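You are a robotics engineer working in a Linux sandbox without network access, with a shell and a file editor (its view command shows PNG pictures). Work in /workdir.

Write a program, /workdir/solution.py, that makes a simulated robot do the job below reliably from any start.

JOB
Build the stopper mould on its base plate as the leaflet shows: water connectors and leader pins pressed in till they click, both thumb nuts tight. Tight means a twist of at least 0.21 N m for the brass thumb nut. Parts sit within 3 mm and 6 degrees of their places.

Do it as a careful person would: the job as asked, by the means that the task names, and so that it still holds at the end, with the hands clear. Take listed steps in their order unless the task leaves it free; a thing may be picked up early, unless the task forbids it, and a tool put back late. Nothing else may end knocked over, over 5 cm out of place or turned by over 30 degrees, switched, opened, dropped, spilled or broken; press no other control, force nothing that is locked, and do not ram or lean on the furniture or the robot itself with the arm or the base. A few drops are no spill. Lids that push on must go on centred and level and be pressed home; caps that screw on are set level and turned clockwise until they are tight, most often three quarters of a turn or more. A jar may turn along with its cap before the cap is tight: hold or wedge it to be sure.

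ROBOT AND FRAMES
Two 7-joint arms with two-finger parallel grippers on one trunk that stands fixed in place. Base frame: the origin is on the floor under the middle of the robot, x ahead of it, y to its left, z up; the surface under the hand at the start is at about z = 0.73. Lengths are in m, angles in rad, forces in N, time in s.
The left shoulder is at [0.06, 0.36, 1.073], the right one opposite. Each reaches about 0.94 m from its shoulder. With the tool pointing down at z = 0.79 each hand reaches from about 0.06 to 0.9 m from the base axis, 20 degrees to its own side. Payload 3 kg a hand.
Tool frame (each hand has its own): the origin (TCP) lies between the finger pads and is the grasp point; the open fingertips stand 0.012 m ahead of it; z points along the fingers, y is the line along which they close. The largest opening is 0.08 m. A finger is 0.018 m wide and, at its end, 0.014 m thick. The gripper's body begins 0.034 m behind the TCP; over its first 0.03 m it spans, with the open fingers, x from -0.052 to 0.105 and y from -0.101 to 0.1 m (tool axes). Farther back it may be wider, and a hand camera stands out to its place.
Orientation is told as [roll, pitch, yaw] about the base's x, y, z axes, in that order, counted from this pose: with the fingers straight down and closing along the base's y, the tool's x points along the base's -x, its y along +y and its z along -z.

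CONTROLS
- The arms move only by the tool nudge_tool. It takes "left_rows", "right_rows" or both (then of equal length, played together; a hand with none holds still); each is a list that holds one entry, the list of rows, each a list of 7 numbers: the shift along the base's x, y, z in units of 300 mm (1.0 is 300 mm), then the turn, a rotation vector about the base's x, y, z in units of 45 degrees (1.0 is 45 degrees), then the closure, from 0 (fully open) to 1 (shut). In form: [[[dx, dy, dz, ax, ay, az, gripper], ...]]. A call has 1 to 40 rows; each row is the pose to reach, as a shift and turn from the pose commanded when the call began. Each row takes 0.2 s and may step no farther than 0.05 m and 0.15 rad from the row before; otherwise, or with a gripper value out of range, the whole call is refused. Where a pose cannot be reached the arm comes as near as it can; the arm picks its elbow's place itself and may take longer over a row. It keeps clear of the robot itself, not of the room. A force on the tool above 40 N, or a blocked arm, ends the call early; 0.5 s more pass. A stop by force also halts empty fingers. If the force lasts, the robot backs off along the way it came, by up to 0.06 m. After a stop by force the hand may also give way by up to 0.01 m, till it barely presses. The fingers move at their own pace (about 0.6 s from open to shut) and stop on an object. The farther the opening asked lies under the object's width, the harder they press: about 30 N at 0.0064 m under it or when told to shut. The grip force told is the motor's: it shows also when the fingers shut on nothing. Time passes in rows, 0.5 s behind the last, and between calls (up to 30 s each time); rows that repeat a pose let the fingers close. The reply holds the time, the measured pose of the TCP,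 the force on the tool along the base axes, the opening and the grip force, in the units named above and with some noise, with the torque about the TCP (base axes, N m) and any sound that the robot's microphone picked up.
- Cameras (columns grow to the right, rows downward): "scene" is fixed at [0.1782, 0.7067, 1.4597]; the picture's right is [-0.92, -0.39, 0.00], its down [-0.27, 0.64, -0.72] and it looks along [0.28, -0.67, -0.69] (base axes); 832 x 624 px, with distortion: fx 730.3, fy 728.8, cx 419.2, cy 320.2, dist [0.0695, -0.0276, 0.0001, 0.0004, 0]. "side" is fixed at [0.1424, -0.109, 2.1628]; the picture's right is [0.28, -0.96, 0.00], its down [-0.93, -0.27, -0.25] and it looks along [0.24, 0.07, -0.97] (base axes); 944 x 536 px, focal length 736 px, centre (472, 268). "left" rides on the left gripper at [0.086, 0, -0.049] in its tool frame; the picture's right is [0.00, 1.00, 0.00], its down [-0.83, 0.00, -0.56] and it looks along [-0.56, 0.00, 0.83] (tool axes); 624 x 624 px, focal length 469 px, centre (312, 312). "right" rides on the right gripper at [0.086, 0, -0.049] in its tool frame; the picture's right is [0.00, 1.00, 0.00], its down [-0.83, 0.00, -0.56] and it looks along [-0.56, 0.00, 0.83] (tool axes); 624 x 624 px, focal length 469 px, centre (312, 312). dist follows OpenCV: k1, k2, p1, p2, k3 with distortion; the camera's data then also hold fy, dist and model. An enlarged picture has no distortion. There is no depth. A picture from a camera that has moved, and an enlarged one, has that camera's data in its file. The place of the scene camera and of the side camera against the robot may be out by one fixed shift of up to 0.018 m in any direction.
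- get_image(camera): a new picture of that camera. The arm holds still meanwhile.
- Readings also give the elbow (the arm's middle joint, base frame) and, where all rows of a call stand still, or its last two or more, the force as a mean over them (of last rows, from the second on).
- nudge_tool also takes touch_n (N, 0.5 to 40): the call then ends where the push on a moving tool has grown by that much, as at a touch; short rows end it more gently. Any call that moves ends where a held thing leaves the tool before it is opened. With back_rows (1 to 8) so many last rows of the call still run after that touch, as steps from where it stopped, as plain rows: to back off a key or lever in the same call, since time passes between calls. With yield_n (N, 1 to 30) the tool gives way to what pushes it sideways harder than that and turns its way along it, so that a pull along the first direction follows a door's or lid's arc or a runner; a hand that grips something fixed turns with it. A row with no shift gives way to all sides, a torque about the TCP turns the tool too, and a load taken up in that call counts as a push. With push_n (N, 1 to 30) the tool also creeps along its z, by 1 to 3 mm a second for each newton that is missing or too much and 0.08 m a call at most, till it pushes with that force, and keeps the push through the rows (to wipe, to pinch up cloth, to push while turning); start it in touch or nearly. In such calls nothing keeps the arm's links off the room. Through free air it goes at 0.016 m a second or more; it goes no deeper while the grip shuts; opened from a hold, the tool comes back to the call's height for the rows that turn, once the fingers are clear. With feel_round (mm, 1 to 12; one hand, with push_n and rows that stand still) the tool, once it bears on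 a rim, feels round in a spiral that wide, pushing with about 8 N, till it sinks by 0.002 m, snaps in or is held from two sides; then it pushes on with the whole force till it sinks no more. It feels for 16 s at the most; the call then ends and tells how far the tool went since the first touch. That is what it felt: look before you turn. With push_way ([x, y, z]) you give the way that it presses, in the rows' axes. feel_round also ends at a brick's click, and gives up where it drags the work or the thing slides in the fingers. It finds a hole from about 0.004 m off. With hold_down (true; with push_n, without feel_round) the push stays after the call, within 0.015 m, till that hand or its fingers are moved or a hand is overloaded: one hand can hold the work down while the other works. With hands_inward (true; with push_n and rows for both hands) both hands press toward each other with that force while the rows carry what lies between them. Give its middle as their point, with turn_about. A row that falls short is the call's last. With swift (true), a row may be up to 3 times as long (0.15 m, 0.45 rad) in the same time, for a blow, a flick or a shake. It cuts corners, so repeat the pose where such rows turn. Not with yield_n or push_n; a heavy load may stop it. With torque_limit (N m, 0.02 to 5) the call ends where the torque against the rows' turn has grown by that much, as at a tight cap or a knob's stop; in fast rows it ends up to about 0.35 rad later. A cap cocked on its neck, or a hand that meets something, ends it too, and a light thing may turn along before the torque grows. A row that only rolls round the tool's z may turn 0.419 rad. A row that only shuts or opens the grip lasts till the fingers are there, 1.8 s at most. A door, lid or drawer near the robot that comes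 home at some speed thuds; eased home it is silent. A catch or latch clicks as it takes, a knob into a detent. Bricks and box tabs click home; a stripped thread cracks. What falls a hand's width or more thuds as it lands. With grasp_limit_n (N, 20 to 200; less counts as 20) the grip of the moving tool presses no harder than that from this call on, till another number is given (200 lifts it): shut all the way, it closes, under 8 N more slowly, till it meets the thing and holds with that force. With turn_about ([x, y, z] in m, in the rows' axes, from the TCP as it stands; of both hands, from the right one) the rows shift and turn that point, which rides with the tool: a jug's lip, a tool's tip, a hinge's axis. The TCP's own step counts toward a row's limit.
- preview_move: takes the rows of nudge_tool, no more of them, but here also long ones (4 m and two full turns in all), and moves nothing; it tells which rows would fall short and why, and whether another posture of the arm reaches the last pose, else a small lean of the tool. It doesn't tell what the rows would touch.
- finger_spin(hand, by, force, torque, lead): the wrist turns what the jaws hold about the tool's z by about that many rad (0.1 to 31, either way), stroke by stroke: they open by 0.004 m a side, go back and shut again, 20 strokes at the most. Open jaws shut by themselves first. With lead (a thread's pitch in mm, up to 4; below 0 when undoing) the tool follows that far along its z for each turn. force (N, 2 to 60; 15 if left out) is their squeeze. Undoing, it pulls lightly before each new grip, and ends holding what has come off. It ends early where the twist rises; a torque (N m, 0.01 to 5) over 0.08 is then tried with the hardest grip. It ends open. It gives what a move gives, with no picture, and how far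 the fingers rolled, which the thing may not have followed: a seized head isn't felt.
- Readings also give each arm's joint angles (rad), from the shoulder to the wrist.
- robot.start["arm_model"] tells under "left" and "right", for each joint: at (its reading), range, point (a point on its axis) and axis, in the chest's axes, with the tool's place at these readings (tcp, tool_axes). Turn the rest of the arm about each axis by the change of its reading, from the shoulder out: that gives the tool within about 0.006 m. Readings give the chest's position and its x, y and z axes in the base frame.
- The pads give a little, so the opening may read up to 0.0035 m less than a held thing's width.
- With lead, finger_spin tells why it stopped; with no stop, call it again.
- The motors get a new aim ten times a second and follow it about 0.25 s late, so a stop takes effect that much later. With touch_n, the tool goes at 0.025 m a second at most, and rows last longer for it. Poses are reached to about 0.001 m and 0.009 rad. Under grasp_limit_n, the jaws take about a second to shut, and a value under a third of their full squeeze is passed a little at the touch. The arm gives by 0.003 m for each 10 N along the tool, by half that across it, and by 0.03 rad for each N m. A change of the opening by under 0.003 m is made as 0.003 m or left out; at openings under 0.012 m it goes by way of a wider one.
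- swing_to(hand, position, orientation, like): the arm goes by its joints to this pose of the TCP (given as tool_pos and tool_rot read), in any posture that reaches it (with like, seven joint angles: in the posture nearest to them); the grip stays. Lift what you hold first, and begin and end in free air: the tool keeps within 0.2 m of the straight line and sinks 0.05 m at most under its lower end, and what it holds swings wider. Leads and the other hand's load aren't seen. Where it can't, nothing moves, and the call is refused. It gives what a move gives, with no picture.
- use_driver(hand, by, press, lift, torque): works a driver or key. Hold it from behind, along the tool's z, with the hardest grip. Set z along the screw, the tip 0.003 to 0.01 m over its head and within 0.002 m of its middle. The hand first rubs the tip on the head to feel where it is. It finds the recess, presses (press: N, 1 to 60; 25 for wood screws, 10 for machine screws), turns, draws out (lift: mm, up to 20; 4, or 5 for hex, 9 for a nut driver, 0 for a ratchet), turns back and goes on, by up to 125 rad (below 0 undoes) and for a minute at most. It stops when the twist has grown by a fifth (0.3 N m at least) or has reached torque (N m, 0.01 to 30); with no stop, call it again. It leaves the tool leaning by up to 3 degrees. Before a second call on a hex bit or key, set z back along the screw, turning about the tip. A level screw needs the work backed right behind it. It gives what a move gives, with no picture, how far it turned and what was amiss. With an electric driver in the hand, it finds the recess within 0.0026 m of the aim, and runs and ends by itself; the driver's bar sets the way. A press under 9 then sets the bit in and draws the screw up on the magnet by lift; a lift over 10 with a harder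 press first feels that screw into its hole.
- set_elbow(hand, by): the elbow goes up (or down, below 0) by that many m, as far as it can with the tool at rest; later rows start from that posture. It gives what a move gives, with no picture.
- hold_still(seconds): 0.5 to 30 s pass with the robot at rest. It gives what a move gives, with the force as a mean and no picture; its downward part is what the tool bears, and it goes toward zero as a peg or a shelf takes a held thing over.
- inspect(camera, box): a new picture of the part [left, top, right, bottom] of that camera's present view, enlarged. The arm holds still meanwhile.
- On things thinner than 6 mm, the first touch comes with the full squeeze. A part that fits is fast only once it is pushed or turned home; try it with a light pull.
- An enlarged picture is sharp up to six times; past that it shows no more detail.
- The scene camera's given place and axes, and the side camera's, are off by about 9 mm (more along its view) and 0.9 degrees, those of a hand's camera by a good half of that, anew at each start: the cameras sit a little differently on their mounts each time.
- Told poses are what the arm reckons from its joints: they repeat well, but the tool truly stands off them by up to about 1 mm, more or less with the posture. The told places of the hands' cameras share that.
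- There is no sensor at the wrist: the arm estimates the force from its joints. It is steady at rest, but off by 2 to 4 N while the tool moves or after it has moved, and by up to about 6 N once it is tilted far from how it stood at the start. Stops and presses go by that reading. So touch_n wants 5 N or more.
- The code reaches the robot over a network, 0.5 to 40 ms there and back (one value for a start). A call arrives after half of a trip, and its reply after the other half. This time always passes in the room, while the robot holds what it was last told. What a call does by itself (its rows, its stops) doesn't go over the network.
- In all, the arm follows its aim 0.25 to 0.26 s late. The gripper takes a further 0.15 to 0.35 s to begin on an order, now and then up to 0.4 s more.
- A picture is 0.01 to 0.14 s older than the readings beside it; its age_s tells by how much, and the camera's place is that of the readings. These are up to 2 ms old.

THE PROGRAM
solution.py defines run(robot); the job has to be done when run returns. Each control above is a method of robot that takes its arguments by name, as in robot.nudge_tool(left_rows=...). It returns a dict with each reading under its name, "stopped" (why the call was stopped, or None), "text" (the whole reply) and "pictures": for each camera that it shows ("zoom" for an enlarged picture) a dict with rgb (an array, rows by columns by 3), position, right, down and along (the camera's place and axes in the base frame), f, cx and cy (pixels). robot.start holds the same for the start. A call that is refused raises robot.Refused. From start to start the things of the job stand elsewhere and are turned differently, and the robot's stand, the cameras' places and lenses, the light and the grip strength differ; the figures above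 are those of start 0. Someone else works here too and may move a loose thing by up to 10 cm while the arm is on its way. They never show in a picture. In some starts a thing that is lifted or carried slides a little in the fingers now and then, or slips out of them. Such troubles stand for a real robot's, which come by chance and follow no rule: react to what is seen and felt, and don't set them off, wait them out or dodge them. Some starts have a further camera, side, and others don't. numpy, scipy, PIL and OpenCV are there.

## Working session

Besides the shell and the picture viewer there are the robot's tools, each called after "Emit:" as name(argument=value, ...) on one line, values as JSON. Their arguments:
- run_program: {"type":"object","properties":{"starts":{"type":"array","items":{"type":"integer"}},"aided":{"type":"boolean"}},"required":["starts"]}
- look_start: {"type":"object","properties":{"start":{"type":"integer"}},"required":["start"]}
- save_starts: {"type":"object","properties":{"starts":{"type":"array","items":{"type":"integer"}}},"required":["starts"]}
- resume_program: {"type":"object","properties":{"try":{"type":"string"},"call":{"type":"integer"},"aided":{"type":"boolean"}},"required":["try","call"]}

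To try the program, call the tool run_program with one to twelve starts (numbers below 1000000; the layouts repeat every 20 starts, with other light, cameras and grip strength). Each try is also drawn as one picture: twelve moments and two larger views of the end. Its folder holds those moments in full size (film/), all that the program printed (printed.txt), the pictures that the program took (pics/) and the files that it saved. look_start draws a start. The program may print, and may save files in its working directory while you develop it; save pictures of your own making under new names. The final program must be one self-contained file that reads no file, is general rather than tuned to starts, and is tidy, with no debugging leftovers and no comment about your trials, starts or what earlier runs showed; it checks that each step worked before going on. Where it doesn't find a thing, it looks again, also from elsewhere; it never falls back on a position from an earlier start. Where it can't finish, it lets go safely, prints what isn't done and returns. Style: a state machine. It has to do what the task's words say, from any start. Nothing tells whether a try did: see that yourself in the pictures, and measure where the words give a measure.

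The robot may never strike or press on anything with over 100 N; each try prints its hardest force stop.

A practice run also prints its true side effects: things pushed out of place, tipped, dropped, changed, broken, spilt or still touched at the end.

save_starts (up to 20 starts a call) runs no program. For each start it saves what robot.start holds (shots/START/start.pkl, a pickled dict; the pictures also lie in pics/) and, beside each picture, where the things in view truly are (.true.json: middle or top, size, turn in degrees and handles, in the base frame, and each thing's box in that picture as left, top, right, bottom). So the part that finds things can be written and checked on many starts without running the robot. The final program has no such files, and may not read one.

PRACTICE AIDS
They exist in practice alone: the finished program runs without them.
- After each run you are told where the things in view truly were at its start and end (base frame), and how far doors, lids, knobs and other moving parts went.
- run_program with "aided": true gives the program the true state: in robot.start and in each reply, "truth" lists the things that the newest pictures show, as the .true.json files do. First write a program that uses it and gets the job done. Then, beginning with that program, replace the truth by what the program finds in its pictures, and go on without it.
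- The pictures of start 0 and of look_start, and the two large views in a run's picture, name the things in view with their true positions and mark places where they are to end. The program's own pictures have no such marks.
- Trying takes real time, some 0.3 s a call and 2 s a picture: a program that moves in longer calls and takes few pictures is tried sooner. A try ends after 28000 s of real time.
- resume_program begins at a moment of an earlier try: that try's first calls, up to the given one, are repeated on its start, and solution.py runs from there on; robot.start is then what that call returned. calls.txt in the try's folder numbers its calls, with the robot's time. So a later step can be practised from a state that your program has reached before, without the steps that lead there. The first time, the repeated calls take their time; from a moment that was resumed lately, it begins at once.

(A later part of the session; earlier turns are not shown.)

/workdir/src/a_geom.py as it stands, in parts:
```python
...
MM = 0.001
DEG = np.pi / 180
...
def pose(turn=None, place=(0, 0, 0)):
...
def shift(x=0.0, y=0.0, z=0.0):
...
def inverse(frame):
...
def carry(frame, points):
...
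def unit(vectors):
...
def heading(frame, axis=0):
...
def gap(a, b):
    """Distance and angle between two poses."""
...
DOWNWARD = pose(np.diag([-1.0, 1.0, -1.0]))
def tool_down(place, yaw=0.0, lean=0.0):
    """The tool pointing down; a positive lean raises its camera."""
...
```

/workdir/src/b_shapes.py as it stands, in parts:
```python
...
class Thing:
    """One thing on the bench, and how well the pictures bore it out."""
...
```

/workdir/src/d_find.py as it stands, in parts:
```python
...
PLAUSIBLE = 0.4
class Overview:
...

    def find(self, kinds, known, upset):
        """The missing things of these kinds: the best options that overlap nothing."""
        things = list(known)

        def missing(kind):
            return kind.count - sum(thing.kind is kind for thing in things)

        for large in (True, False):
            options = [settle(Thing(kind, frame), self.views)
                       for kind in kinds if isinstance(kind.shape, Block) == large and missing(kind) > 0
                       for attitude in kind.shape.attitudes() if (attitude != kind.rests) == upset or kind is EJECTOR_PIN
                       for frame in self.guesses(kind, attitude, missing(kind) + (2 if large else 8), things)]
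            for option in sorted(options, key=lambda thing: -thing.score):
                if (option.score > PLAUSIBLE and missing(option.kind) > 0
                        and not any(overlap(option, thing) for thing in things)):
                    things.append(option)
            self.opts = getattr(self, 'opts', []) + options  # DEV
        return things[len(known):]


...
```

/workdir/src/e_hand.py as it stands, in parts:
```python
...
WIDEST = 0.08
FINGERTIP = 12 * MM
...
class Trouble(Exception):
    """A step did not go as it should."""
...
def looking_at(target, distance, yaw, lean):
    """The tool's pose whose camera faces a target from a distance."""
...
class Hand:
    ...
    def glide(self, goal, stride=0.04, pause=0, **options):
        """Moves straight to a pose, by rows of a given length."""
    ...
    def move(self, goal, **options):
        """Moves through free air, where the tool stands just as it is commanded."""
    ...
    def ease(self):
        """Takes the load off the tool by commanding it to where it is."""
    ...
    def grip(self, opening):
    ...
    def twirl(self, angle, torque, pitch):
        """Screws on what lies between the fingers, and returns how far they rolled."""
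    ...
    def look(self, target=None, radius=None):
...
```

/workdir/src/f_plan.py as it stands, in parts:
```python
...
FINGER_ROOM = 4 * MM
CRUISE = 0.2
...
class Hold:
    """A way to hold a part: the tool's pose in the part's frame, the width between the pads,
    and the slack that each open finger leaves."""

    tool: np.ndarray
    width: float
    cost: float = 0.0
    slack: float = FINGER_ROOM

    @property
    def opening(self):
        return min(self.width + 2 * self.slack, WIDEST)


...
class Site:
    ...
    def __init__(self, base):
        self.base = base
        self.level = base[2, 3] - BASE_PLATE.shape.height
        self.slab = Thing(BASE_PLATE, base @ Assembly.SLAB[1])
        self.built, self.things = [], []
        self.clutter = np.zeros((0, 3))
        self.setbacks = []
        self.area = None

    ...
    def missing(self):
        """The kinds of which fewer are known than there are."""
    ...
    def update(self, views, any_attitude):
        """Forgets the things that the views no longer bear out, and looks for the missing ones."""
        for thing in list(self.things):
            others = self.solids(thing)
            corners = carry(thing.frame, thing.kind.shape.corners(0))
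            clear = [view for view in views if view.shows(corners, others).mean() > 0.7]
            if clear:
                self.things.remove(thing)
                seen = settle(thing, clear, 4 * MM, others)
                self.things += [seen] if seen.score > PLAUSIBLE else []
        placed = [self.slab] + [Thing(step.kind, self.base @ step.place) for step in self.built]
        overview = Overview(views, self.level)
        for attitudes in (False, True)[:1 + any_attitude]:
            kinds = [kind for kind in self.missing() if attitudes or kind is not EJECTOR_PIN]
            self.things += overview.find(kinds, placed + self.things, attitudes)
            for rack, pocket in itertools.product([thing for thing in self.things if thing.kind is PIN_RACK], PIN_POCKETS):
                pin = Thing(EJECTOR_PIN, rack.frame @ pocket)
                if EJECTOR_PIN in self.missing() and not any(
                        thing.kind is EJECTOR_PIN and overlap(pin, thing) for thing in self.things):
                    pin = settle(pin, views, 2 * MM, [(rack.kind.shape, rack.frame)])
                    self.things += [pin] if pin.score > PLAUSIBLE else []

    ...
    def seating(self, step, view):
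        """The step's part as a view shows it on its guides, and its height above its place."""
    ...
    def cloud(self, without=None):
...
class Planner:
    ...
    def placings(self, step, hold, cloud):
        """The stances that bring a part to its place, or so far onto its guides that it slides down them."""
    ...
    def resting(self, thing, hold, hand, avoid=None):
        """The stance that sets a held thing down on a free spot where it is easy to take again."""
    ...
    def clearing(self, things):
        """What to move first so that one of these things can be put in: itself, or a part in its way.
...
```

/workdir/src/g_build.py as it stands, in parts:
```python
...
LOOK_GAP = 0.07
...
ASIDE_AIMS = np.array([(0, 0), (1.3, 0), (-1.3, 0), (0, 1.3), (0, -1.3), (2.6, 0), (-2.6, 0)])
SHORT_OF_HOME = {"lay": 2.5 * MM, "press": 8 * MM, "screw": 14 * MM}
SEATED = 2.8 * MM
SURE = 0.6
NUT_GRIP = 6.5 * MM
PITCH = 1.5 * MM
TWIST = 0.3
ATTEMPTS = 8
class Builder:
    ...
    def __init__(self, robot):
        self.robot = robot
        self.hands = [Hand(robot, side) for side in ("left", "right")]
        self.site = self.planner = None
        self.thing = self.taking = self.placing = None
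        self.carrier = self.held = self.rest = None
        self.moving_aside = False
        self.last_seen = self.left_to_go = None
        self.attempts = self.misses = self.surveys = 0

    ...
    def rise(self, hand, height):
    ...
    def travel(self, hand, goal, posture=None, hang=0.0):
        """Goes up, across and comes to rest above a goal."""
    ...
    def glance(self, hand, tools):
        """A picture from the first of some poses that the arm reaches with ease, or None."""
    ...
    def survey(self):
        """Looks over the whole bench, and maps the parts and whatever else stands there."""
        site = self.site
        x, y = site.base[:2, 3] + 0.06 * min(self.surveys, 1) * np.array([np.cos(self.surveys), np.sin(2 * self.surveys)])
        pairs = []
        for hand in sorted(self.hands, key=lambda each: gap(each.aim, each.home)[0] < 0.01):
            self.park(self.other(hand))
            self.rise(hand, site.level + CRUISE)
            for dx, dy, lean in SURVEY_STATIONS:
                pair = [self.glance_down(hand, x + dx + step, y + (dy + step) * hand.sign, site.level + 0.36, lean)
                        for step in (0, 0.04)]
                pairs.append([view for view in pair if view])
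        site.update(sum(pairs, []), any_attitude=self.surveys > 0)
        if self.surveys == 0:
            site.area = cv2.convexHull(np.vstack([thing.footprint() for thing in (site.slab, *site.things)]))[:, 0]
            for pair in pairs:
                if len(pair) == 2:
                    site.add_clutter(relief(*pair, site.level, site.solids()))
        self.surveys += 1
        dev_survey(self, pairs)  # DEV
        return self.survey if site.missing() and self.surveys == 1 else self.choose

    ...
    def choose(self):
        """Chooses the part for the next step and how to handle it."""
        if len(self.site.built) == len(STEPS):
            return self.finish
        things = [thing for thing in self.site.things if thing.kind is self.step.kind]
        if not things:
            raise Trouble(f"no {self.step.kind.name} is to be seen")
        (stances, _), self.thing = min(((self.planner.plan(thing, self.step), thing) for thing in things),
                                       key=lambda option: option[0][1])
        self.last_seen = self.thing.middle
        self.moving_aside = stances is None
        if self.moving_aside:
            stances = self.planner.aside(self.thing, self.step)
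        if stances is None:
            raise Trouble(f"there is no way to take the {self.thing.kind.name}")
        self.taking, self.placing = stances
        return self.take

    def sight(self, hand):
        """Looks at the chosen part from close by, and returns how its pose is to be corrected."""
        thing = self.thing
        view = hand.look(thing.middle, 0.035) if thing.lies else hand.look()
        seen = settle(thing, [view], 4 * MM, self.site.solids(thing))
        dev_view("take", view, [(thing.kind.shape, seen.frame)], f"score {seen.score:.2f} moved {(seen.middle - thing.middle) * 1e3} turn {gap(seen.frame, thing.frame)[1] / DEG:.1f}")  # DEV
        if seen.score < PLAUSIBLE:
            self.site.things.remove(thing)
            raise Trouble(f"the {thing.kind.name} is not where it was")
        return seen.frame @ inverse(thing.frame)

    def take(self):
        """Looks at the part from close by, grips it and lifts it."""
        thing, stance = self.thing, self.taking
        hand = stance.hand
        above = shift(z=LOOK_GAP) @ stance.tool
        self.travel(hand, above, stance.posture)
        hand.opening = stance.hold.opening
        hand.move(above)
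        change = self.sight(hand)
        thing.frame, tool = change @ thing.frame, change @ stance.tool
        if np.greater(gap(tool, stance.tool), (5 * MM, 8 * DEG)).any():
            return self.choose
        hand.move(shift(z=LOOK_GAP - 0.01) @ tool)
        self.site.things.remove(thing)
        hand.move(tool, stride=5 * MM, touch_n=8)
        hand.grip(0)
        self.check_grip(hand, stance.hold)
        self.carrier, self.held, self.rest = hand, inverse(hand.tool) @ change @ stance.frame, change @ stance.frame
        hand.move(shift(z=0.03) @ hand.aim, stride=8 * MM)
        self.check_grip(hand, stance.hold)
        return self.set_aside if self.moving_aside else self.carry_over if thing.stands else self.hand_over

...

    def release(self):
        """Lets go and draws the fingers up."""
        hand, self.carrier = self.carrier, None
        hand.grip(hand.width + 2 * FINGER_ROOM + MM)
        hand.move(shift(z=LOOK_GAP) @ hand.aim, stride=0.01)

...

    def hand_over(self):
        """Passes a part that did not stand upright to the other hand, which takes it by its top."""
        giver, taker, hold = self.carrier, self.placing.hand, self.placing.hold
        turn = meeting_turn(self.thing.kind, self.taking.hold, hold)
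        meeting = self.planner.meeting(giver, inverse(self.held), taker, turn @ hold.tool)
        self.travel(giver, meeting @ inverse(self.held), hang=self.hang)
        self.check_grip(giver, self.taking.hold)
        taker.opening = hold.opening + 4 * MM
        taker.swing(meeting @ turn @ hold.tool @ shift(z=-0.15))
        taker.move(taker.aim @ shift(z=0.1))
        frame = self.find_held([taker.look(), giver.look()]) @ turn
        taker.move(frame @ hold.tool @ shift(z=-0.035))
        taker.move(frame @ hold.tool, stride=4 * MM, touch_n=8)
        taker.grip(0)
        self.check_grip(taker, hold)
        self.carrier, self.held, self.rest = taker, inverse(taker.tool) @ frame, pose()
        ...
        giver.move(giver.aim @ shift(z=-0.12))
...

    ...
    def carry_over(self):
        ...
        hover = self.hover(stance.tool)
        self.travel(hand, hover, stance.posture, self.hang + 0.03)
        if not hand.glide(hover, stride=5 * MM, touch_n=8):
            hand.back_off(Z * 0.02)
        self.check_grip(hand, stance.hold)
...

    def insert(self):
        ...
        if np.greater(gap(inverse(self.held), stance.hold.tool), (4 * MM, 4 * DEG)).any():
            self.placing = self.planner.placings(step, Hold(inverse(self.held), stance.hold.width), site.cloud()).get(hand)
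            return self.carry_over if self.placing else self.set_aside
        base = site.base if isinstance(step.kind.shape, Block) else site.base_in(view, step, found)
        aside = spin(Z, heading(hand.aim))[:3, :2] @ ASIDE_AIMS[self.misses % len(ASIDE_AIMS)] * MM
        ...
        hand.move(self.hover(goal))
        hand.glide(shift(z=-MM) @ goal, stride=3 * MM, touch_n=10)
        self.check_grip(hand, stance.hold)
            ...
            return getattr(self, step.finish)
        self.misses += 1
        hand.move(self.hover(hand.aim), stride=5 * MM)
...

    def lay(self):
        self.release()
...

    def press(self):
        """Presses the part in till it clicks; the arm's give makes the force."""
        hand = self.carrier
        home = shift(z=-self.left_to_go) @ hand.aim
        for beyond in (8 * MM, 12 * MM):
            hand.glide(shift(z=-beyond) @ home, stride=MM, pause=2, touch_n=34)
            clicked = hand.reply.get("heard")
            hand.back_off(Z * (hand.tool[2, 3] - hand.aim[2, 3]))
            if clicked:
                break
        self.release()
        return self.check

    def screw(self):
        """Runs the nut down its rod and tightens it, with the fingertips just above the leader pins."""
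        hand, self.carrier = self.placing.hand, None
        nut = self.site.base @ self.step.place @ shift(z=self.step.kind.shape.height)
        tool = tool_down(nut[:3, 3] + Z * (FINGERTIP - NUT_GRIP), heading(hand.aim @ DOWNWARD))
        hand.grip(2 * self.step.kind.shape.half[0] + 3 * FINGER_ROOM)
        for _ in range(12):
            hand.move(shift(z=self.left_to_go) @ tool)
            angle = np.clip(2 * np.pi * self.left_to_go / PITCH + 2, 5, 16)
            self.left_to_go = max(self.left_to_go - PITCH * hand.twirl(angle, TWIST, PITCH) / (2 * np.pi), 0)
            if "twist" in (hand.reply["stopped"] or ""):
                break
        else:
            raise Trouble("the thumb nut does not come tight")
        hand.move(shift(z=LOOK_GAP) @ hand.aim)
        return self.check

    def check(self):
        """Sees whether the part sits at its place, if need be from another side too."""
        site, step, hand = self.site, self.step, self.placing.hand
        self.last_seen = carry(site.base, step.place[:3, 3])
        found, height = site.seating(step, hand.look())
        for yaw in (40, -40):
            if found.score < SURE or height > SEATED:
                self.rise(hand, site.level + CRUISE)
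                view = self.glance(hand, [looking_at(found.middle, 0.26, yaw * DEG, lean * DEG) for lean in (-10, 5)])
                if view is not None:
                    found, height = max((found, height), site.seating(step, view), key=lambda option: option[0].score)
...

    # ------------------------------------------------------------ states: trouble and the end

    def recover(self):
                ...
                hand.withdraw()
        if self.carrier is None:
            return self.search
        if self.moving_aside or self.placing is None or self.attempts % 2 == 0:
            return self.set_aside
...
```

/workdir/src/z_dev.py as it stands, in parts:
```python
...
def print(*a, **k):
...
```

```bash
cd /workdir && python3 - <<'E'
def sub(f,a,b):
    s=open(f).read(); assert s.count(a)==1,(f,a,s.count(a)); open(f,'w').write(s.replace(a,b))
def between(f,a,b,new):
    s=open(f).read(); i=s.index(a); j=s.index(b,i+1); open(f,'w').write(s[:i]+new+s[j:])
f='src/g_build.py'
sub(f,'''SHORT_OF_HOME = {"lay": 2.5 * MM, "press": 8 * MM, "screw": 14 * MM}
''','''FREE_RUN_ENDS = {"lay": 0.0, "press": 7.5 * MM, "screw": 11.5 * MM}
PRESS_STEP = 2.5 * MM
PRESS_FORCE = 30
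''')
sub(f,'''        self.moving_aside = False
        self.last_seen = self.left_to_go = None
''','''        self.moving_aside = self.over_place = self.tight = False
        self.last_seen = self.left_to_go = None
''')
sub(f,'''        self.surveys += 1
''','''        self.surveys += 1
        site.decoys.clear()
''')
between(f,'''        self.last_seen = self.thing.middle
        self.moving_aside''','''    def sight(''','''        self.moving_aside = stances is None
        if self.moving_aside:
            self.thing, stances = self.planner.clearing(things) or (self.thing, None)
        self.last_seen = self.thing.middle
        if stances is None:
            raise Trouble(f"there is no way to take the {self.thing.kind.name}")
        self.taking, self.placing = stances
        return self.take

''')
sub(f,'''        if seen.score < PLAUSIBLE:
            self.site.things.remove(thing)
''','''        if seen.score < max(SURE - 0.05 * self.attempts, PLAUSIBLE):
            self.site.things.remove(thing)
            self.site.decoys += [seen] if seen.score > PLAUSIBLE else []
''')
between(f,'''        hand.opening = stance.hold.opening
        hand.move(above)''','''    @property
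    def hang''','''        hand.opening = stance.hold.opening + 0.02 * (stance.hold.opening < WIDEST - 0.02)
        hand.move(above)
        change = self.sight(hand)
        thing.frame, tool = change @ thing.frame, change @ stance.tool
        if np.greater(gap(tool, stance.tool), (5 * MM, 8 * DEG)).any():
            return self.choose
        hand.opening = stance.hold.opening
        hand.move(shift(z=LOOK_GAP - 0.01) @ tool)
        self.site.things.remove(thing)
        self.site.setbacks.append((hand.side, tool))
        hand.move(tool, stride=5 * MM, touch_n=8)
        hand.grip(0)
        self.check_grip(hand, stance.hold)
        self.site.setbacks.pop()
        self.carrier, self.held, self.rest = hand, inverse(hand.tool) @ change @ stance.frame, change @ stance.frame
        hand.move(shift(z=0.03) @ hand.aim, stride=8 * MM)
        self.check_grip(hand, stance.hold)
        return self.set_aside if self.moving_aside else self.carry_over if thing.stands else self.hand_over

    def check_grip(self, hand, hold):
        """A part taken askew, to be moved aside, may straighten between the pads."""
        least = 4 * MM if self.moving_aside and self.thing.lies else hold.width - 4.5 * MM
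        if not least < hand.width < hold.width + 2 * MM:
            raise Trouble(f"the {hand.side} hand does not hold the {self.thing.kind.name} as it should")

''')
between(f,'''    def release(self):''','''    def hand_over(''','''    def release(self, hold):
        """Lets go and draws the fingers up."""
        hand, self.carrier = self.carrier, None
        hand.grip(hand.width + 2 * hold.slack + MM)
        hand.move(shift(z=LOOK_GAP) @ hand.aim, stride=0.01)

    def set_aside(self):
        """Sets the part down on a free spot."""
        hand, thing = self.carrier, Thing(self.thing.kind, self.rest)
        stance = self.placing if self.moving_aside else self.planner.resting(
            thing, Hold(inverse(self.held), hand.width), hand)
        if stance is None:
            raise Trouble(f"there is no room to set the {thing.kind.name} down")
        self.travel(hand, stance.tool, stance.posture, self.hang)
        self.last_seen, self.over_place = stance.frame[:3, 3], False
        hand.move(shift(z=0.04) @ stance.tool)
        hand.glide(stance.tool, stride=2 * MM, touch_n=6)
        self.check_grip(hand, stance.hold)
        self.release(stance.hold)
        self.site.things.append(Thing(thing.kind, stance.frame))
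        return self.search

''')
sub(f,'''        self.travel(hand, hover, stance.posture, self.hang + 0.03)
''','''        self.travel(hand, hover, stance.posture, self.hang + 0.03)
        self.over_place = True
''')
between(f,'''        hand.glide(shift(z=-MM) @ goal, stride=3 * MM, touch_n=10)''','''        self.misses += 1''','''        hand.glide(shift(z=FREE_RUN_ENDS[step.finish] - MM) @ goal, stride=3 * MM, touch_n=10)
        self.check_grip(hand, stance.hold)
        self.left_to_go = hand.tool[2, 3] - goal[2, 3]
        print(f"    short {self.left_to_go * 1e3:.1f}")  # DEV
        if self.left_to_go < FREE_RUN_ENDS[step.finish] + 2 * MM:
            return self.press if step.finish == "press" else self.let_go
''')
between(f,'''    def lay(self):''','''    # ------------------------------------------------------------ states: trouble''','''    def press(self):
        """Presses the part in till it clicks. The arm's give makes the force; its sideways give is made up for."""
        hand = self.carrier
        start, idle, clicked = hand.tool[:3, 3], hand.force[2], False
        inward = unit((hand.arm.points[0] - start) * [1, 1, 0])
        for _ in range(10):
            stray = (hand.tool[:3, 3] - start) * [1, 1, 0]
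            hand.glide(shift(*PRESS_STEP * (0.15 * inward - Z) - stray) @ hand.aim, stride=MM, pause=2)
            clicked = clicked or bool(hand.reply.get("heard"))
            print(f"    press {(hand.tool[:3, 3] - start) * 1e3} F={hand.force}")  # DEV
            if hand.reply["stopped"] or hand.force[2] - idle > (10 if clicked else PRESS_FORCE):
                break
        hand.ease()
        return self.let_go

    def let_go(self):
        self.release(self.placing.hold)
        return self.check

    def screw(self):
        """Runs the nut down its rod and tightens it, with the fingertips just above the leader pins."""
        hand, shape = self.placing.hand, self.step.kind.shape
        top = carry(self.site.base @ self.step.place, Z * shape.height)
        tool = tool_down(top + Z * (FINGERTIP - NUT_GRIP), heading(self.placing.tool @ DOWNWARD))
        if np.linalg.norm(hand.aim[:2, 3] - top[:2]) > 0.01:
            self.travel(hand, tool, self.placing.posture)
        hand.opening = 2 * shape.half[0] + 3 * FINGER_ROOM
        hand.move(shift(z=0.04) @ tool)
        for _ in range(12):
            hand.move(shift(z=self.left_to_go) @ tool, stride=5 * MM, touch_n=8)
            angle = np.clip(2 * np.pi * self.left_to_go / PITCH + 2, 5, 16)
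            self.left_to_go = max(self.left_to_go - PITCH * hand.twirl(angle, TWIST, PITCH) / (2 * np.pi), 0)
            self.tight = "twist" in (hand.reply["stopped"] or "")
            if self.tight:
                break
        else:
            raise Trouble("the thumb nut does not come tight")
        hand.move(shift(z=LOOK_GAP) @ hand.aim)
        return self.check

    def check(self):
        """Sees whether the part sits at its place, if need be from another side too."""
        site, step, hand = self.site, self.step, self.placing.hand
        loose_nut = step.finish == "screw" and not self.tight
        highest = SEATED + loose_nut * FREE_RUN_ENDS["screw"]
        self.over_place = self.tight = False
        found, height = site.seating(step, hand.look())
        for yaw in (40, -40):
            if found.score < SURE or height > highest:
                self.rise(hand, site.level + CRUISE)
                target = carry(site.base @ step.place, Z * step.kind.shape.half)
                view = self.glance(hand, [looking_at(target, 0.26, yaw * DEG, lean * DEG) for lean in (-10, 5)])
                if view is not None:
                    found, height = max((found, height), site.seating(step, view), key=lambda option: option[0].score)
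        self.last_seen = found.middle
        if found.score < PLAUSIBLE:
            raise Trouble(f"the {step.kind.name} is not at its place")
        if step.finish == "screw" and height < SEATED + FREE_RUN_ENDS["screw"] and (loose_nut or height > SEATED):
            self.left_to_go, self.over_place = max(height, 0), True
            self.attempts += not loose_nut
            return self.screw if self.attempts <= ATTEMPTS else self.finish
        if height > SEATED:
            site.things.append(Thing(step.kind, pose(site.base[:3, :3], found.frame[:3, 3]), found.score))
            raise Trouble(f"the {step.kind.name} sits {height / MM:.0f} mm too high")
        site.built.append(step)
        site.setbacks.clear()
        self.attempts = self.misses = 0
        return self.choose

''')
sub(f,'''        if self.carrier is None:
            return self.search
''','''        if self.carrier is None:
            return self.check if self.over_place else self.search
''')
sub(f,'''            self.placing = self.planner.placings(step, Hold(inverse(self.held), stance.hold.width), site.cloud()).get(hand)
            return self.carry_over if self.placing else self.set_aside
''','''            stance = self.planner.placings(step, Hold(inverse(self.held), stance.hold.width), site.cloud()).get(hand)
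            self.placing = stance or self.placing
            return self.carry_over if stance else self.set_aside
''')
sub(f,"if self.moving_aside or self.placing is None or self.attempts % 2 == 0:","if self.moving_aside or self.attempts % 2 == 0:")
f='src/f_plan.py'
sub(f,"        self.setbacks = []\n","        self.setbacks, self.decoys = [], []\n")
sub(f,"overview.find(kinds, placed + self.things, attitudes)","overview.find(kinds, placed + self.things, self.decoys, attitudes)")
f='src/d_find.py'
sub(f,'''    def find(self, kinds, known, upset):
        """The missing things of these kinds: the best options that overlap nothing."""''','''    def find(self, kinds, known, decoys, upset):
        """The missing things of these kinds: the best options that overlap nothing known, nor a decoy."""''')
sub(f,"missing(kind) + (2 if large else 8), things)]","missing(kind) + (2 if large else 8), things + decoys)]")
sub(f,"for thing in things)):\n                    things.append","for thing in things + decoys)):\n                    things.append")
E
grep -n "decoys" src/g_build.py; python3 build.py dev
```

```text
138:        site.decoys.clear()
183:            self.site.decoys += [seen] if seen.score > PLAUSIBLE else []
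1922 lines
```

Emit:
run_program(starts=[0,2,11,14])

```text
start 0: the program ran to its end; ended at 605 s after 358 calls; force stops 0; side effects: none; picture: runs/017_start0/film.png
truly, at the start (base frame, m): black ejector plate middle [0.41, 0.214, 0.737], turned -101.0 degrees; red retainer plate middle [0.511, 0.266, 0.735], turned -90.0 degrees; silver core plate middle [0.603, 0.326, 0.739], turned 97.0 degrees; blue clamp plate middle [0.7, 0.269, 0.735], turned -94.0 degrees; ejector pin middle [0.69, -0.167, 0.779], turned -90.0 degrees; copper core middle [0.482, -0.194, 0.747], turned -138.0 degrees; ejector pin middle [0.69, -0.212, 0.779], turned -90.0 degrees; copper core middle [0.769, -0.179, 0.747], turned -7.0 degrees; ejector pin middle [0.69, -0.257, 0.779], turned -90.0 degrees; copper core middle [0.542, -0.253, 0.747], turned 136.0 degrees; yellow return spring middle [0.417, -0.396, 0.742], turned 70.0 degrees; green riser block middle [0.468, 0.401, 0.755], turned 135.0 degrees; yellow return spring middle [0.392, -0.17, 0.742], turned 40.0 degrees; green riser block middle [0.434, 0.104, 0.755], turned 79.0 degrees; black leader pin middle [0.678, 0.073, 0.738], turned 95.0 degrees; brass thumb nut middle [0.642, -0.406, 0.744], turned -106.0 degrees
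truly, at the end (base frame, m): black ejector plate middle [0.41, 0.214, 0.737], turned -101.0 degrees; red retainer plate middle [0.511, 0.266, 0.735], turned -90.0 degrees; silver core plate middle [0.603, 0.326, 0.739], turned 97.0 degrees; blue clamp plate middle [0.7, 0.269, 0.735], turned -94.0 degrees; ejector pin middle [0.69, -0.167, 0.779], turned -90.0 degrees; copper core middle [0.482, -0.194, 0.747], turned -138.0 degrees; ejector pin middle [0.69, -0.212, 0.779], turned -90.0 degrees; copper core middle [0.769, -0.179, 0.747], turned -7.0 degrees; ejector pin middle [0.69, -0.257, 0.779], turned -90.0 degrees; copper core middle [0.542, -0.253, 0.747], turned 136.0 degrees; yellow return spring middle [0.417, -0.396, 0.742], turned 70.0 degrees; green riser block middle [0.468, 0.401, 0.755], turned 135.0 degrees; yellow return spring middle [0.392, -0.17, 0.742], turned 40.0 degrees; green riser block middle [0.434, 0.104, 0.755], turned 79.0 degrees; black leader pin middle [0.678, 0.073, 0.738], turned 95.0 degrees; brass thumb nut middle [0.642, -0.406, 0.744], turned -106.0 degrees
#83 take: the blue connector is not where it was
#124 choose: no blue connector is to be seen
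#226 take: the black ejector plate is not where it was
#271 take: the black ejector plate is not where it was
#284 take: the black ejector plate is not where it was
#296 take: the black ejector plate is not where it was
#308 take: the black ejector plate is not where it was
#320 take: the black ejector plate is not where it was
#332 take: the black ejector plate is not where it was
#344 take: the black ejector plate is not where it was
#356 take: the black ejector plate is not where it was
#358 Not done: black ejector plate, ejector pin, ejector pin, ejector pin, red retainer plate, return spring, return spring, riser block, riser block, silv

start 2: the program ran to its end; ended at 408 s after 219 calls; force stops 0; side effects: none; picture: runs/017_start2/film.png
truly, at the start (base frame, m): black ejector plate middle [0.405, 0.227, 0.737], turned -91.0 degrees; red retainer plate middle [0.399, 0.031, 0.735], turned -105.0 degrees; silver core plate middle [0.591, 0.253, 0.739], turned -94.0 degrees; blue clamp plate middle [0.772, 0.328, 0.735], turned 155.0 degrees; ejector pin middle [0.69, -0.167, 0.779], turned -90.0 degrees; copper core middle [0.696, -0.048, 0.747], turned -28.0 degrees; ejector pin middle [0.69, -0.212, 0.779], turned -90.0 degrees; copper core middle [0.765, -0.354, 0.747], turned -56.0 degrees; ejector pin middle [0.69, -0.257, 0.779], turned -90.0 degrees; copper core middle [0.423, -0.414, 0.747], turned 133.0 degrees; yellow return spring middle [0.517, -0.185, 0.742], turned 25.0 degrees; green riser block middle [0.511, 0.433, 0.755], turned 168.0 degrees; yellow return spring middle [0.468, -0.072, 0.742], turned -123.0 degrees; green riser block middle [0.509, 0.268, 0.755], turned 86.0 degrees; black leader pin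 middle [0.548, -0.359, 0.738], turned -11.0 degrees; brass thumb nut middle [0.641, -0.354, 0.744], turned 50.0 degrees
truly, at the end (base frame, m): black ejector plate middle [0.405, 0.227, 0.737], turned -91.0 degrees; red retainer plate middle [0.399, 0.031, 0.735], turned -105.0 degrees; silver core plate middle [0.591, 0.253, 0.739], turned -94.0 degrees; blue clamp plate middle [0.772, 0.328, 0.735], turned 155.0 degrees; ejector pin middle [0.69, -0.167, 0.779], turned -90.0 degrees; copper core middle [0.696, -0.048, 0.747], turned -28.0 degrees; ejector pin middle [0.69, -0.212, 0.779], turned -90.0 degrees; copper core middle [0.765, -0.354, 0.747], turned -56.0 degrees; ejector pin middle [0.69, -0.257, 0.779], turned -90.0 degrees; copper core middle [0.423, -0.414, 0.747], turned 133.0 degrees; yellow return spring middle [0.517, -0.185, 0.742], turned 25.0 degrees; green riser block middle [0.511, 0.433, 0.755], turned 168.0 degrees; yellow return spring middle [0.468, -0.072, 0.742], turned -123.0 degrees; green riser block middle [0.509, 0.268, 0.755], turned 86.0 degrees; black leader pin middle [0.548, -0.359, 0.738], turned -11.0 degrees; brass thumb nut middle [0.641, -0.354, 0.744], turned 50.0 degrees
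#137 take: the red connector is not where it was
#147 take: the red connector is not where it was
#157 take: the red connector is not where it was
#167 take: the red connector is not where it was
#177 take: the red connector is not where it was
#187 take: the red connector is not where it was
#197 take: the red connector is not where it was
#207 take: the red connector is not where it was
#217 take: the red connector is not where it was
#219 Not done: red connector, black ejector plate, ejector pin, ejector pin, ejector pin, red retainer plate, return spring, return spring, riser block, ri

start 11: the program ran to its end; ended at 1429 s after 606 calls; force stops 0; side effects: none; picture: runs/017_start11/film.png
truly, at the start (base frame, m): black ejector plate middle [0.483, 0.507, 0.737], turned 143.0 degrees; red retainer plate middle [0.407, 0.21, 0.735], turned -102.0 degrees; silver core plate middle [0.616, 0.31, 0.739], turned -101.0 degrees; blue clamp plate middle [0.716, 0.302, 0.735], turned 87.0 degrees; ejector pin middle [0.69, -0.117, 0.779], turned -90.0 degrees; copper core middle [0.559, -0.32, 0.747], turned -68.0 degrees; ejector pin middle [0.69, -0.162, 0.779], turned -90.0 degrees; copper core middle [0.416, -0.009, 0.747], turned -119.0 degrees; ejector pin middle [0.69, -0.207, 0.779], turned -90.0 degrees; copper core middle [0.68, 0.016, 0.747], turned -166.0 degrees; yellow return spring middle [0.404, 0.046, 0.742], turned -62.0 degrees; green riser block middle [0.499, 0.307, 0.755], turned 169.0 degrees; yellow return spring middle [0.388, -0.206, 0.742], turned -17.0 degrees; green riser block middle [0.399, 0.36, 0.755], turned 114.0 degrees; black leader pin middle [0.739, 0.034, 0.738], turned 62.0 degrees; brass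 thumb nut middle [0.5, -0.204, 0.744], turned 119.0 degrees
truly, at the end (base frame, m): black ejector plate middle [0.56, 0.06, 0.753], turned 90.0 degrees; red retainer plate middle [0.56, 0.06, 0.765], turned -90.0 degrees; silver core plate middle [0.56, 0.06, 0.805], turned -90.0 degrees; blue clamp plate middle [0.56, 0.06, 0.819], turned 90.0 degrees; ejector pin middle [0.56, 0.034, 0.798], turned -70.0 degrees; copper core middle [0.56, 0.06, 0.825], turned -24.0 degrees; ejector pin middle [0.56, 0.06, 0.798], turned -70.0 degrees; copper core middle [0.56, 0.086, 0.825], turned -49.0 degrees; ejector pin middle [0.56, 0.086, 0.798], turned -50.0 degrees; copper core middle [0.56, 0.034, 0.825], turned 109.0 degrees; yellow return spring middle [0.56, 0.11, 0.783], turned -32.0 degrees; green riser block middle [0.56, 0.146, 0.771], turned 90.0 degrees; yellow return spring middle [0.56, 0.009, 0.783], turned 16.0 degrees; green riser block middle [0.56, -0.025, 0.771], turned 90.0 degrees; black leader pin middle [0.56, 0.11, 0.821], turned 109.0 degrees; brass thumb nut middle [0.56, 0.146, 0.838], turned 126.0 degrees
#125 set_aside: the right arm's swing was cut short (stopped (right hand): the held thing left the tool; the commanded pose is now the measured one)
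#481 take: the left hand was held up (stopped in row 4 (left hand): the held thing left the tool; the commanded pose is now the measured one)
#606 The mould is built.

start 14: the program ran to its end; ended at 728 s after 428 calls; force stops 0; side effects: none; picture: runs/017_start14/film.png
truly, at the start (base frame, m): black ejector plate middle [0.474, 0.219, 0.737], turned -56.0 degrees; red retainer plate middle [0.466, 0.414, 0.735], turned -135.0 degrees; silver core plate middle [0.641, 0.388, 0.739], turned -102.0 degrees; blue clamp plate middle [0.675, -0.01, 0.735], turned 82.0 degrees; ejector pin middle [0.69, -0.167, 0.779], turned -90.0 degrees; copper core middle [0.46, -0.28, 0.747], turned 108.0 degrees; ejector pin middle [0.69, -0.212, 0.779], turned -90.0 degrees; copper core middle [0.72, -0.353, 0.747], turned 117.0 degrees; ejector pin middle [0.69, -0.257, 0.779], turned -90.0 degrees; copper core middle [0.555, -0.338, 0.747], turned -57.0 degrees; yellow return spring middle [0.544, -0.189, 0.742], turned 69.0 degrees; green riser block middle [0.58, 0.201, 0.755], turned 171.0 degrees; yellow return spring middle [0.41, 0.115, 0.742], turned -70.0 degrees; green riser block middle [0.689, 0.21, 0.755], turned -109.0 degrees; black leader pin middle [0.457, -0.415, 0.738], turned -148.0 degrees; brass thumb nut middle [0.437, 0.017, 0.744], turned -64.0 degrees
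truly, at the end (base frame, m): black ejector plate middle [0.56, 0.01, 0.753], turned -90.0 degrees; red retainer plate middle [0.56, 0.01, 0.765], turned 90.0 degrees; silver core plate middle [0.641, 0.388, 0.739], turned -102.0 degrees; blue clamp plate middle [0.675, -0.01, 0.735], turned 82.0 degrees; ejector pin middle [0.56, 0.01, 0.798], turned -71.0 degrees; copper core middle [0.46, -0.28, 0.747], turned 108.0 degrees; ejector pin middle [0.56, 0.036, 0.798], turned -50.0 degrees; copper core middle [0.72, -0.353, 0.747], turned 117.0 degrees; ejector pin middle [0.56, -0.016, 0.798], turned -49.0 degrees; copper core middle [0.555, -0.338, 0.747], turned -57.0 degrees; yellow return spring middle [0.56, 0.06, 0.783], turned 98.0 degrees; green riser block middle [0.56, -0.077, 0.771], turned -89.0 degrees; yellow return spring middle [0.56, -0.04, 0.783], turned -79.0 degrees; green riser block middle [0.56, 0.096, 0.771], turned -90.0 degrees; black leader pin middle [0.457, -0.415, 0.738], turned -148.0 degrees; brass thumb nut middle [0.437, 0.017, 0.744], turned -64.0 degrees
#137 take: the right hand was held up (stopped in row 4 (right hand): the held thing left the tool; the commanded pose is now the measured one)
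#344 carry_over: the left hand was held up (stopped in row 3 (left hand): the held thing left the tool; the commanded pose is now the measured one)
#378 choose: there is no way to take the silver core plate
#385 choose: there is no way to take the silver core plate
#391 choose: there is no way to take the silver core plate
#397 choose: there is no way to take the silver core plate
#403 choose: there is no way to take the silver core plate
#409 choose: there is no way to take the silver core plate
#415 choose: there is no way to take the silver core plate
#421 choose: there is no way to take the silver core plate
#427 choose: there is no way to take the silver core plate
#428 Not done: silver core plate, leader pin, leader pin, copper core, copper core, copper core, blue clamp plate, thumb nut, thumb nut
```

```bash
cd /workdir; grep -v "^  - \|^base\|^[a-z]*:0\." runs/017_start0/log.txt | cut -c1-150 | head -90; ls runs/017_start0/dev*
```

```text
== #61 take 0 blue connector right>right aside=True
    #65 take: score 0.87 moved [-0.38 -0.33  0.  ] turn 0.9
    #67 t=108 nudge_tool right {'touch_n': 8} z=0.7431 F=[-0.1, 0.1, 2.3] w=0.049 g=0.0  
    #68 t=110 nudge_tool right {} z=0.7434 F=[0.3, -0.1, 1.4] w=0.0405 g=30.1  
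    #73 t=124 nudge_tool right {'touch_n': 6} z=0.7433 F=[-0.4, 0.8, 0.1] w=0.0405 g=30.0  
    #74 t=125 nudge_tool right {} z=0.7433 F=[-0.4, 1.0, 0.4] w=0.0494 g=0.0  
== #80 take 0 blue connector right>left aside=False
    #83 take: score 0.43 moved [ 0.19 -1.45  0.  ] turn 2.0
take: the blue connector is not where it was
choose: no blue connector is to be seen
== #131 take 0 blue connector right>left aside=False
    #135 take: score 0.92 moved [ 0.38 -0.82  0.  ] turn 0.1
    #137 t=229 nudge_tool right {'touch_n': 8} z=0.7457 F=[-0.6, -0.1, 0.2] w=0.0253 g=0.0  
    #138 t=230 nudge_tool right {} z=0.7457 F=[-0.4, -0.3, 0.3] w=0.0168 g=30.2  
    #145 held: score 0.73 shift [-0.77  0.74 -0.78] turn [0.06 0.84 0.29]
    #147 t=246 nudge_tool left {'touch_n': 8} z=1.0182 F=[-1.4, 3.6, -1.5] w=0.021 g=0.0  
    #148 t=247 nudge_tool left {} z=1.0181 F=[-1.7, 2.8, -1.0] w=0.008 g=29.8  
    #149 t=249 nudge_tool right {} z=1.0097 F=[-2.7, -1.2, 2.9] w=0.0298 g=0.0  
    #153 t=265 nudge_tool left {'touch_n': 8} z=0.8015 F=[-1.2, 0.6, -0.5] w=0.008 g=30.0  
    #154 held: score 0.79 shift [ 1.32  0.01 -0.86] turn [ 0.04  0.1  -0.  ]
    #156 t=269 nudge_tool left {'touch_n': 10} z=0.7828 F=[-1.2, 1.4, 4.0] w=0.008 g=29.7  
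    short 8.2
    press [ 0.  -0.1 -2.2] F=[-1.3  1.5  3.8]
    press [ 0.1 -0.2 -3. ] F=[-1.6 -0.2  7.5]
    press [ 0.1 -0.2 -3.5] F=[-2.5  0.2 10.3]
    press [ 0.  -0.1 -4.5] F=[-1.5 -0.3 13.7]
    #161 t=276 nudge_tool left {} z=0.7742 F=[0.5, -0.3, 10.7] w=0.008 g=29.8  {'heard': 'snap'}
    press [-0.2 -0.1 -8.6] F=[ 0.5 -0.3 10.7]
    press [-0.1 -0.2 -8.7] F=[-0.9  1.1 17.3]
    #164 t=280 nudge_tool left {} z=0.7741 F=[0.2, 0.6, 0.4] w=0.0169 g=0.2  
    #166 check: score 0.93 shift [0.03 0.07 0.16] tilt 0.3 base [ 0.32 -0.21 -0.02]
== #166 take 1 red connector left>left aside=True
    #170 take: score 0.92 moved [-0.09  0.77  0.  ] turn 0.7
    #172 t=294 nudge_tool left {'touch_n': 8} z=0.7459 F=[-0.1, 0.4, 0.7] w=0.0496 g=0.1  
    #173 t=296 nudge_tool left {} z=0.7459 F=[0.0, 0.4, 0.6] w=0.04 g=29.7  
    #178 t=306 nudge_tool left {'touch_n': 6} z=0.7457 F=[-0.4, 0.3, -0.4] w=0.04 g=30.2  
    #179 t=307 nudge_tool left {} z=0.7457 F=[-0.3, 0.4, -0.3] w=0.0491 g=0.0  
== #186 take 1 red connector left>right aside=False
    #190 take: score 0.94 moved [-0.04  0.85  0.  ] turn 0.2
    #192 t=331 nudge_tool left {'touch_n': 8} z=0.7431 F=[-0.4, 0.0, -1.3] w=0.026 g=0.0  
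    #193 t=332 nudge_tool left {} z=0.7432 F=[-0.2, -0.1, -0.9] w=0.0167 g=29.6  
    #200 held: score 0.67 shift [ 2.05  1.04 -0.8 ] turn [-0.02  0.75  0.51]
    #202 t=348 nudge_tool right {'touch_n': 8} z=1.0186 F=[-1.8, 0.4, -0.3] w=0.0209 g=0.0  
    #203 t=349 nudge_tool right {} z=1.0189 F=[-1.2, -1.2, 1.6] w=0.0078 g=29.7  
    #204 t=351 nudge_tool left {} z=1.0097 F=[-0.2, 0.8, -0.4] w=0.0297 g=0.0  
    #208 t=364 nudge_tool right {'touch_n': 8} z=0.801 F=[-0.5, -0.3, 1.4] w=0.0078 g=30.4  
    #209 held: score 0.71 shift [1.69 0.33 0.51] turn [ 0.16  0.71 -0.  ]
    #211 t=368 nudge_tool right {'touch_n': 10} z=0.784 F=[-1.5, 0.4, 5.0] w=0.0078 g=30.3  
    short 8.6
    press [-0.2 -0.3 -2.2] F=[0.2 1.6 4.6]
    press [ 0.1  0.  -3. ] F=[-0.8  1.2  7.6]
    press [-0.1  0.  -3.9] F=[-2.4  0.6 11.5]
    press [ 0.1  0.1 -4.6] F=[-2.   0.6 13.7]
    #216 t=376 nudge_tool right {} z=0.7757 F=[-1.2, 0.7, 11.9] w=0.0078 g=29.8  {'heard': 'snap'}
    press [-0.1  0.  -8.3] F=[-1.2  0.7 11.9]
    press [-0.1  0.  -8.4] F=[-3.4 -1.3 18.8]
    #219 t=379 nudge_tool right {} z=0.7756 F=[-0.8, 2.3, 0.0] w=0.0168 g=0.0  
    #221 check: score 0.90 shift [ 0.02 -0.06  0.11] tilt 0.1 base [ 0.09 -0.4  -0.06]
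== #221 take 2 black ejector plate left>right aside=False
    #226 take: score 0.17 moved [-4.44  1.11  0.  ] turn 1.2
take: the black ejector plate is not where it was
== #267 take 2 black ejector plate right>right aside=False
    #271 take: score 0.37 moved [0.06 0.35 0.  ] turn 0.0
take: the black ejector plate is not where it was
== #280 take 2 black ejector plate right>right aside=False
    #284 take: score 0.38 moved [-0.27 -0.53  0.  ] turn 0.0
take: the black ejector plate is not where it was
== #292 take 2 black ejector plate right>right aside=False
    #296 take: score 0.37 moved [-0.09 -0.59  0.  ] turn 0.0
take: the black ejector plate is not where it was
== #304 take 2 black ejector plate right>right aside=False
    #308 take: score 0.37 moved [-0.25 -0.28  0.  ] turn 0.0
take: the black ejector plate is not where it was
== #316 take 2 black ejector plate right>right aside=False
    #320 take: score 0.38 moved [-0.13 -0.29  0.  ] turn 0.0
take: the black ejector plate is not where it was
== #328 take 2 black ejector plate right>right aside=False
    #332 take: score 0.39 moved [-0.22 -0.26  0.  ] turn 0.0
take: the black ejector plate is not where it was
== #340 take 2 black ejector plate right>right aside=False
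    #344 take: score 0.37 moved [-0.12  0.14  0.  ] turn 0.1
take: the black ejector plate is not where it was
== #352 take 2 black ejector plate right>right aside=False
    #356 take: score 0.38 moved [ 0.03 -0.25  0.  ] turn 0.0
take: the black ejector plate is not where it was
Not done: black ejector plate, ejector pin, ejector pin, ejector pin, red retainer plate, return spring, return spring, riser block, riser block, silv
runs/017_start0/dev_0065_take.jpg
runs/017_start0/dev_0083_take.jpg
runs/017_start0/dev_0135_take.jpg
runs/017_start0/dev_0145_held.jpg
runs/017_start0/dev_0154_held.jpg
runs/017_start0/dev_0166_check.jpg
runs/017_start0/dev_0170_take.jpg
runs/017_start0/dev_0190_take.jpg
runs/017_start0/dev_0200_held.jpg
runs/017_start0/dev_0209_held.jpg
runs/017_start0/dev_0221_check.jpg
runs/017_start0/dev_0226_take.jpg
runs/017_start0/dev_0271_take.jpg
runs/017_start0/dev_0284_take.jpg
runs/017_start0/dev_0296_take.jpg
runs/017_start0/dev_0308_take.jpg
runs/017_start0/dev_0320_take.jpg
runs/017_start0/dev_0332_take.jpg
runs/017_start0/dev_0344_take.jpg
runs/017_start0/dev_0356_take.jpg
runs/017_start0/dev_map.jpg
```

```bash
cd /workdir && grep "take: score" runs/017_start2/log.txt runs/017_start14/log.txt| cut -c1-150;  ls runs/017_start2/dev* runs/017_start14/dev_03[4-9]*; tail -22 runs/017_start11/log.txt | cut -c1-200
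```

```text
runs/017_start2/log.txt:    #65 take: score 0.80 moved [-0.18  0.27  0.  ] turn 0.4
runs/017_start2/log.txt:    #84 take: score 0.94 moved [1.28 0.43 0.  ] turn 2.6
runs/017_start2/log.txt:    #119 take: score 0.86 moved [ 0.75 -0.19  0.  ] turn 2.2
runs/017_start2/log.txt:    #137 take: score 0.04 moved [-2.41  0.98  0.  ] turn 178.0
runs/017_start2/log.txt:    #147 take: score 0.09 moved [-1.44  1.04  0.  ] turn 179.6
runs/017_start2/log.txt:    #157 take: score 0.04 moved [-0.3   1.54  0.  ] turn 1.4
runs/017_start2/log.txt:    #167 take: score 0.03 moved [-0.41  1.27  0.  ] turn 0.8
runs/017_start2/log.txt:    #177 take: score 0.04 moved [-0.86  0.57  0.  ] turn 177.8
runs/017_start2/log.txt:    #187 take: score 0.08 moved [-1.2   0.96  0.  ] turn 179.1
runs/017_start2/log.txt:    #197 take: score 0.10 moved [-0.53  1.38  0.  ] turn 0.9
runs/017_start2/log.txt:    #207 take: score 0.08 moved [-0.04  1.67  0.  ] turn 0.5
runs/017_start2/log.txt:    #217 take: score 0.05 moved [-0.9   1.33  0.  ] turn 174.3
runs/017_start14/log.txt:    #97 take: score 0.86 moved [0.46 0.47 0.  ] turn 0.5
runs/017_start14/log.txt:    #133 take: score 0.70 moved [ 0.04 -0.95  0.  ] turn 0.9
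runs/017_start14/log.txt:    #146 take: score 0.85 moved [0.1  0.07 0.  ] turn 0.2
runs/017_start14/log.txt:    #164 take: score 0.85 moved [ 0.31 -0.02  0.  ] turn 0.2
runs/017_start14/log.txt:    #200 take: score 0.77 moved [ 0.16 -0.53  0.  ] turn 0.0
runs/017_start14/log.txt:    #217 take: score 0.70 moved [-0.15  0.69  0.  ] turn 0.0
runs/017_start14/log.txt:    #234 take: score 0.67 moved [-0.11  0.24  0.  ] turn 0.0
runs/017_start14/log.txt:    #251 take: score 0.70 moved [0.01 0.33 0.  ] turn 0.0
runs/017_start14/log.txt:    #269 take: score 0.96 moved [ 0.58 -0.45  0.  ] turn 0.0
runs/017_start14/log.txt:    #287 take: score 0.87 moved [0.07 0.17 0.  ] turn 0.0
runs/017_start14/log.txt:    #304 take: score 0.83 moved [-0.14  0.38  0.  ] turn 0.0
runs/017_start14/log.txt:    #322 take: score 0.94 moved [ 0.13 -0.18  0.  ] turn 0.0
runs/017_start14/log.txt:    #339 take: score 0.97 moved [-0.46  0.3   0.  ] turn 0.0
runs/017_start14/log.txt:    #354 take: score 0.93 moved [-0.56  0.3   0.  ] turn 0.1
runs/017_start14/dev_0354_take.jpg
runs/017_start14/dev_0364_held.jpg
runs/017_start14/dev_0373_held.jpg
runs/017_start14/dev_0378_check.jpg
runs/017_start2/dev_0065_take.jpg
runs/017_start2/dev_0084_take.jpg
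runs/017_start2/dev_0094_held.jpg
runs/017_start2/dev_0103_held.jpg
runs/017_start2/dev_0115_check.jpg
runs/017_start2/dev_0119_take.jpg
runs/017_start2/dev_0137_take.jpg
runs/017_start2/dev_0147_take.jpg
runs/017_start2/dev_0157_take.jpg
runs/017_start2/dev_0167_take.jpg
runs/017_start2/dev_0177_take.jpg
runs/017_start2/dev_0187_take.jpg
runs/017_start2/dev_0197_take.jpg
runs/017_start2/dev_0207_take.jpg
runs/017_start2/dev_0217_take.jpg
runs/017_start2/dev_map.jpg
    #586 t=1229 nudge_tool left {} z=0.76 F=[0.0, 0.1, 0.6] w=0.0273 g=40.7  
  - #587 carry_over
    #590 t=1237 nudge_tool left {'touch_n': 8} z=0.8918 F=[-1.6, -0.9, -2.4] w=0.0273 g=41.0  
  - #590 insert
    #591 held: score 0.85 shift [ 0.58  0.13 -0.17] turn [ 0.06 -0.07  0.  ]
    #593 t=1242 nudge_tool left {'touch_n': 10} z=0.8642 F=[-0.9, -0.6, -1.4] w=0.0273 g=40.8  
    short 10.5
  - #593 let_go
    #594 t=1243 nudge_tool left {} z=0.8643 F=[-0.8, -0.7, -0.9] w=0.0362 g=0.1  
  - #595 check
    #596 check: score 0.86 shift [0.09 0.01 9.92] tilt 0.9 base [ 0.16  0.3  -0.54]
  - #596 screw
    #598 t=1248 nudge_tool left {'touch_n': 8} z=0.8663 F=[-1.3, 0.0, -0.1] w=0.0394 g=0.1  
    #599 t=1312 finger_spin left {'by': 16.0, 'torque': 0.3} z=0.8619 F=[-0.5, 1.1, -1.5] w=0.0427 g=0.0  {'fingers rolled': 16.005, 'strokes': 7}
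    #600 t=1314 nudge_tool left {'touch_n': 8} z=0.8618 F=[-2.4, 0.8, -1.0] w=0.0427 g=0.1  
    #601 t=1377 finger_spin left {'by': 16.0, 'torque': 0.3} z=0.8588 F=[0.0, 2.0, 0.5] w=0.0418 g=0.1  {'fingers rolled': 16.005, 'strokes': 7}
    #602 t=1379 nudge_tool left {'touch_n': 8} z=0.8587 F=[-0.1, 1.5, 0.0] w=0.0418 g=0.1  
    #603 t=1425 finger_spin left {'by': 11.55355143992618, 'torque': 0.3} z=0.8576 F=[-0.4, -0.4, -1.0] w=0.0427 g=0.0 the twist at the wrist rose to the torque asked for {'fingers rolled': 6.65, 'str
  - #604 check
    #605 check: score 0.91 shift [ 0.19 -0.08  0.71] tilt 0.7 base [-0.06  0.49 -0.36]
  - #605 finish
The mould is built.
```

```bash
cd /workdir && python3 mont.py v/m1.png 3 480 runs/017_start0/dev_0083_take.jpg runs/017_start0/dev_0226_take.jpg runs/017_start0/dev_0284_take.jpg runs/017_start2/dev_0137_take.jpg runs/017_start2/dev_0147_take.jpg runs/017_start14/dev_0378_check.jpg
```

```text
(no output)
```

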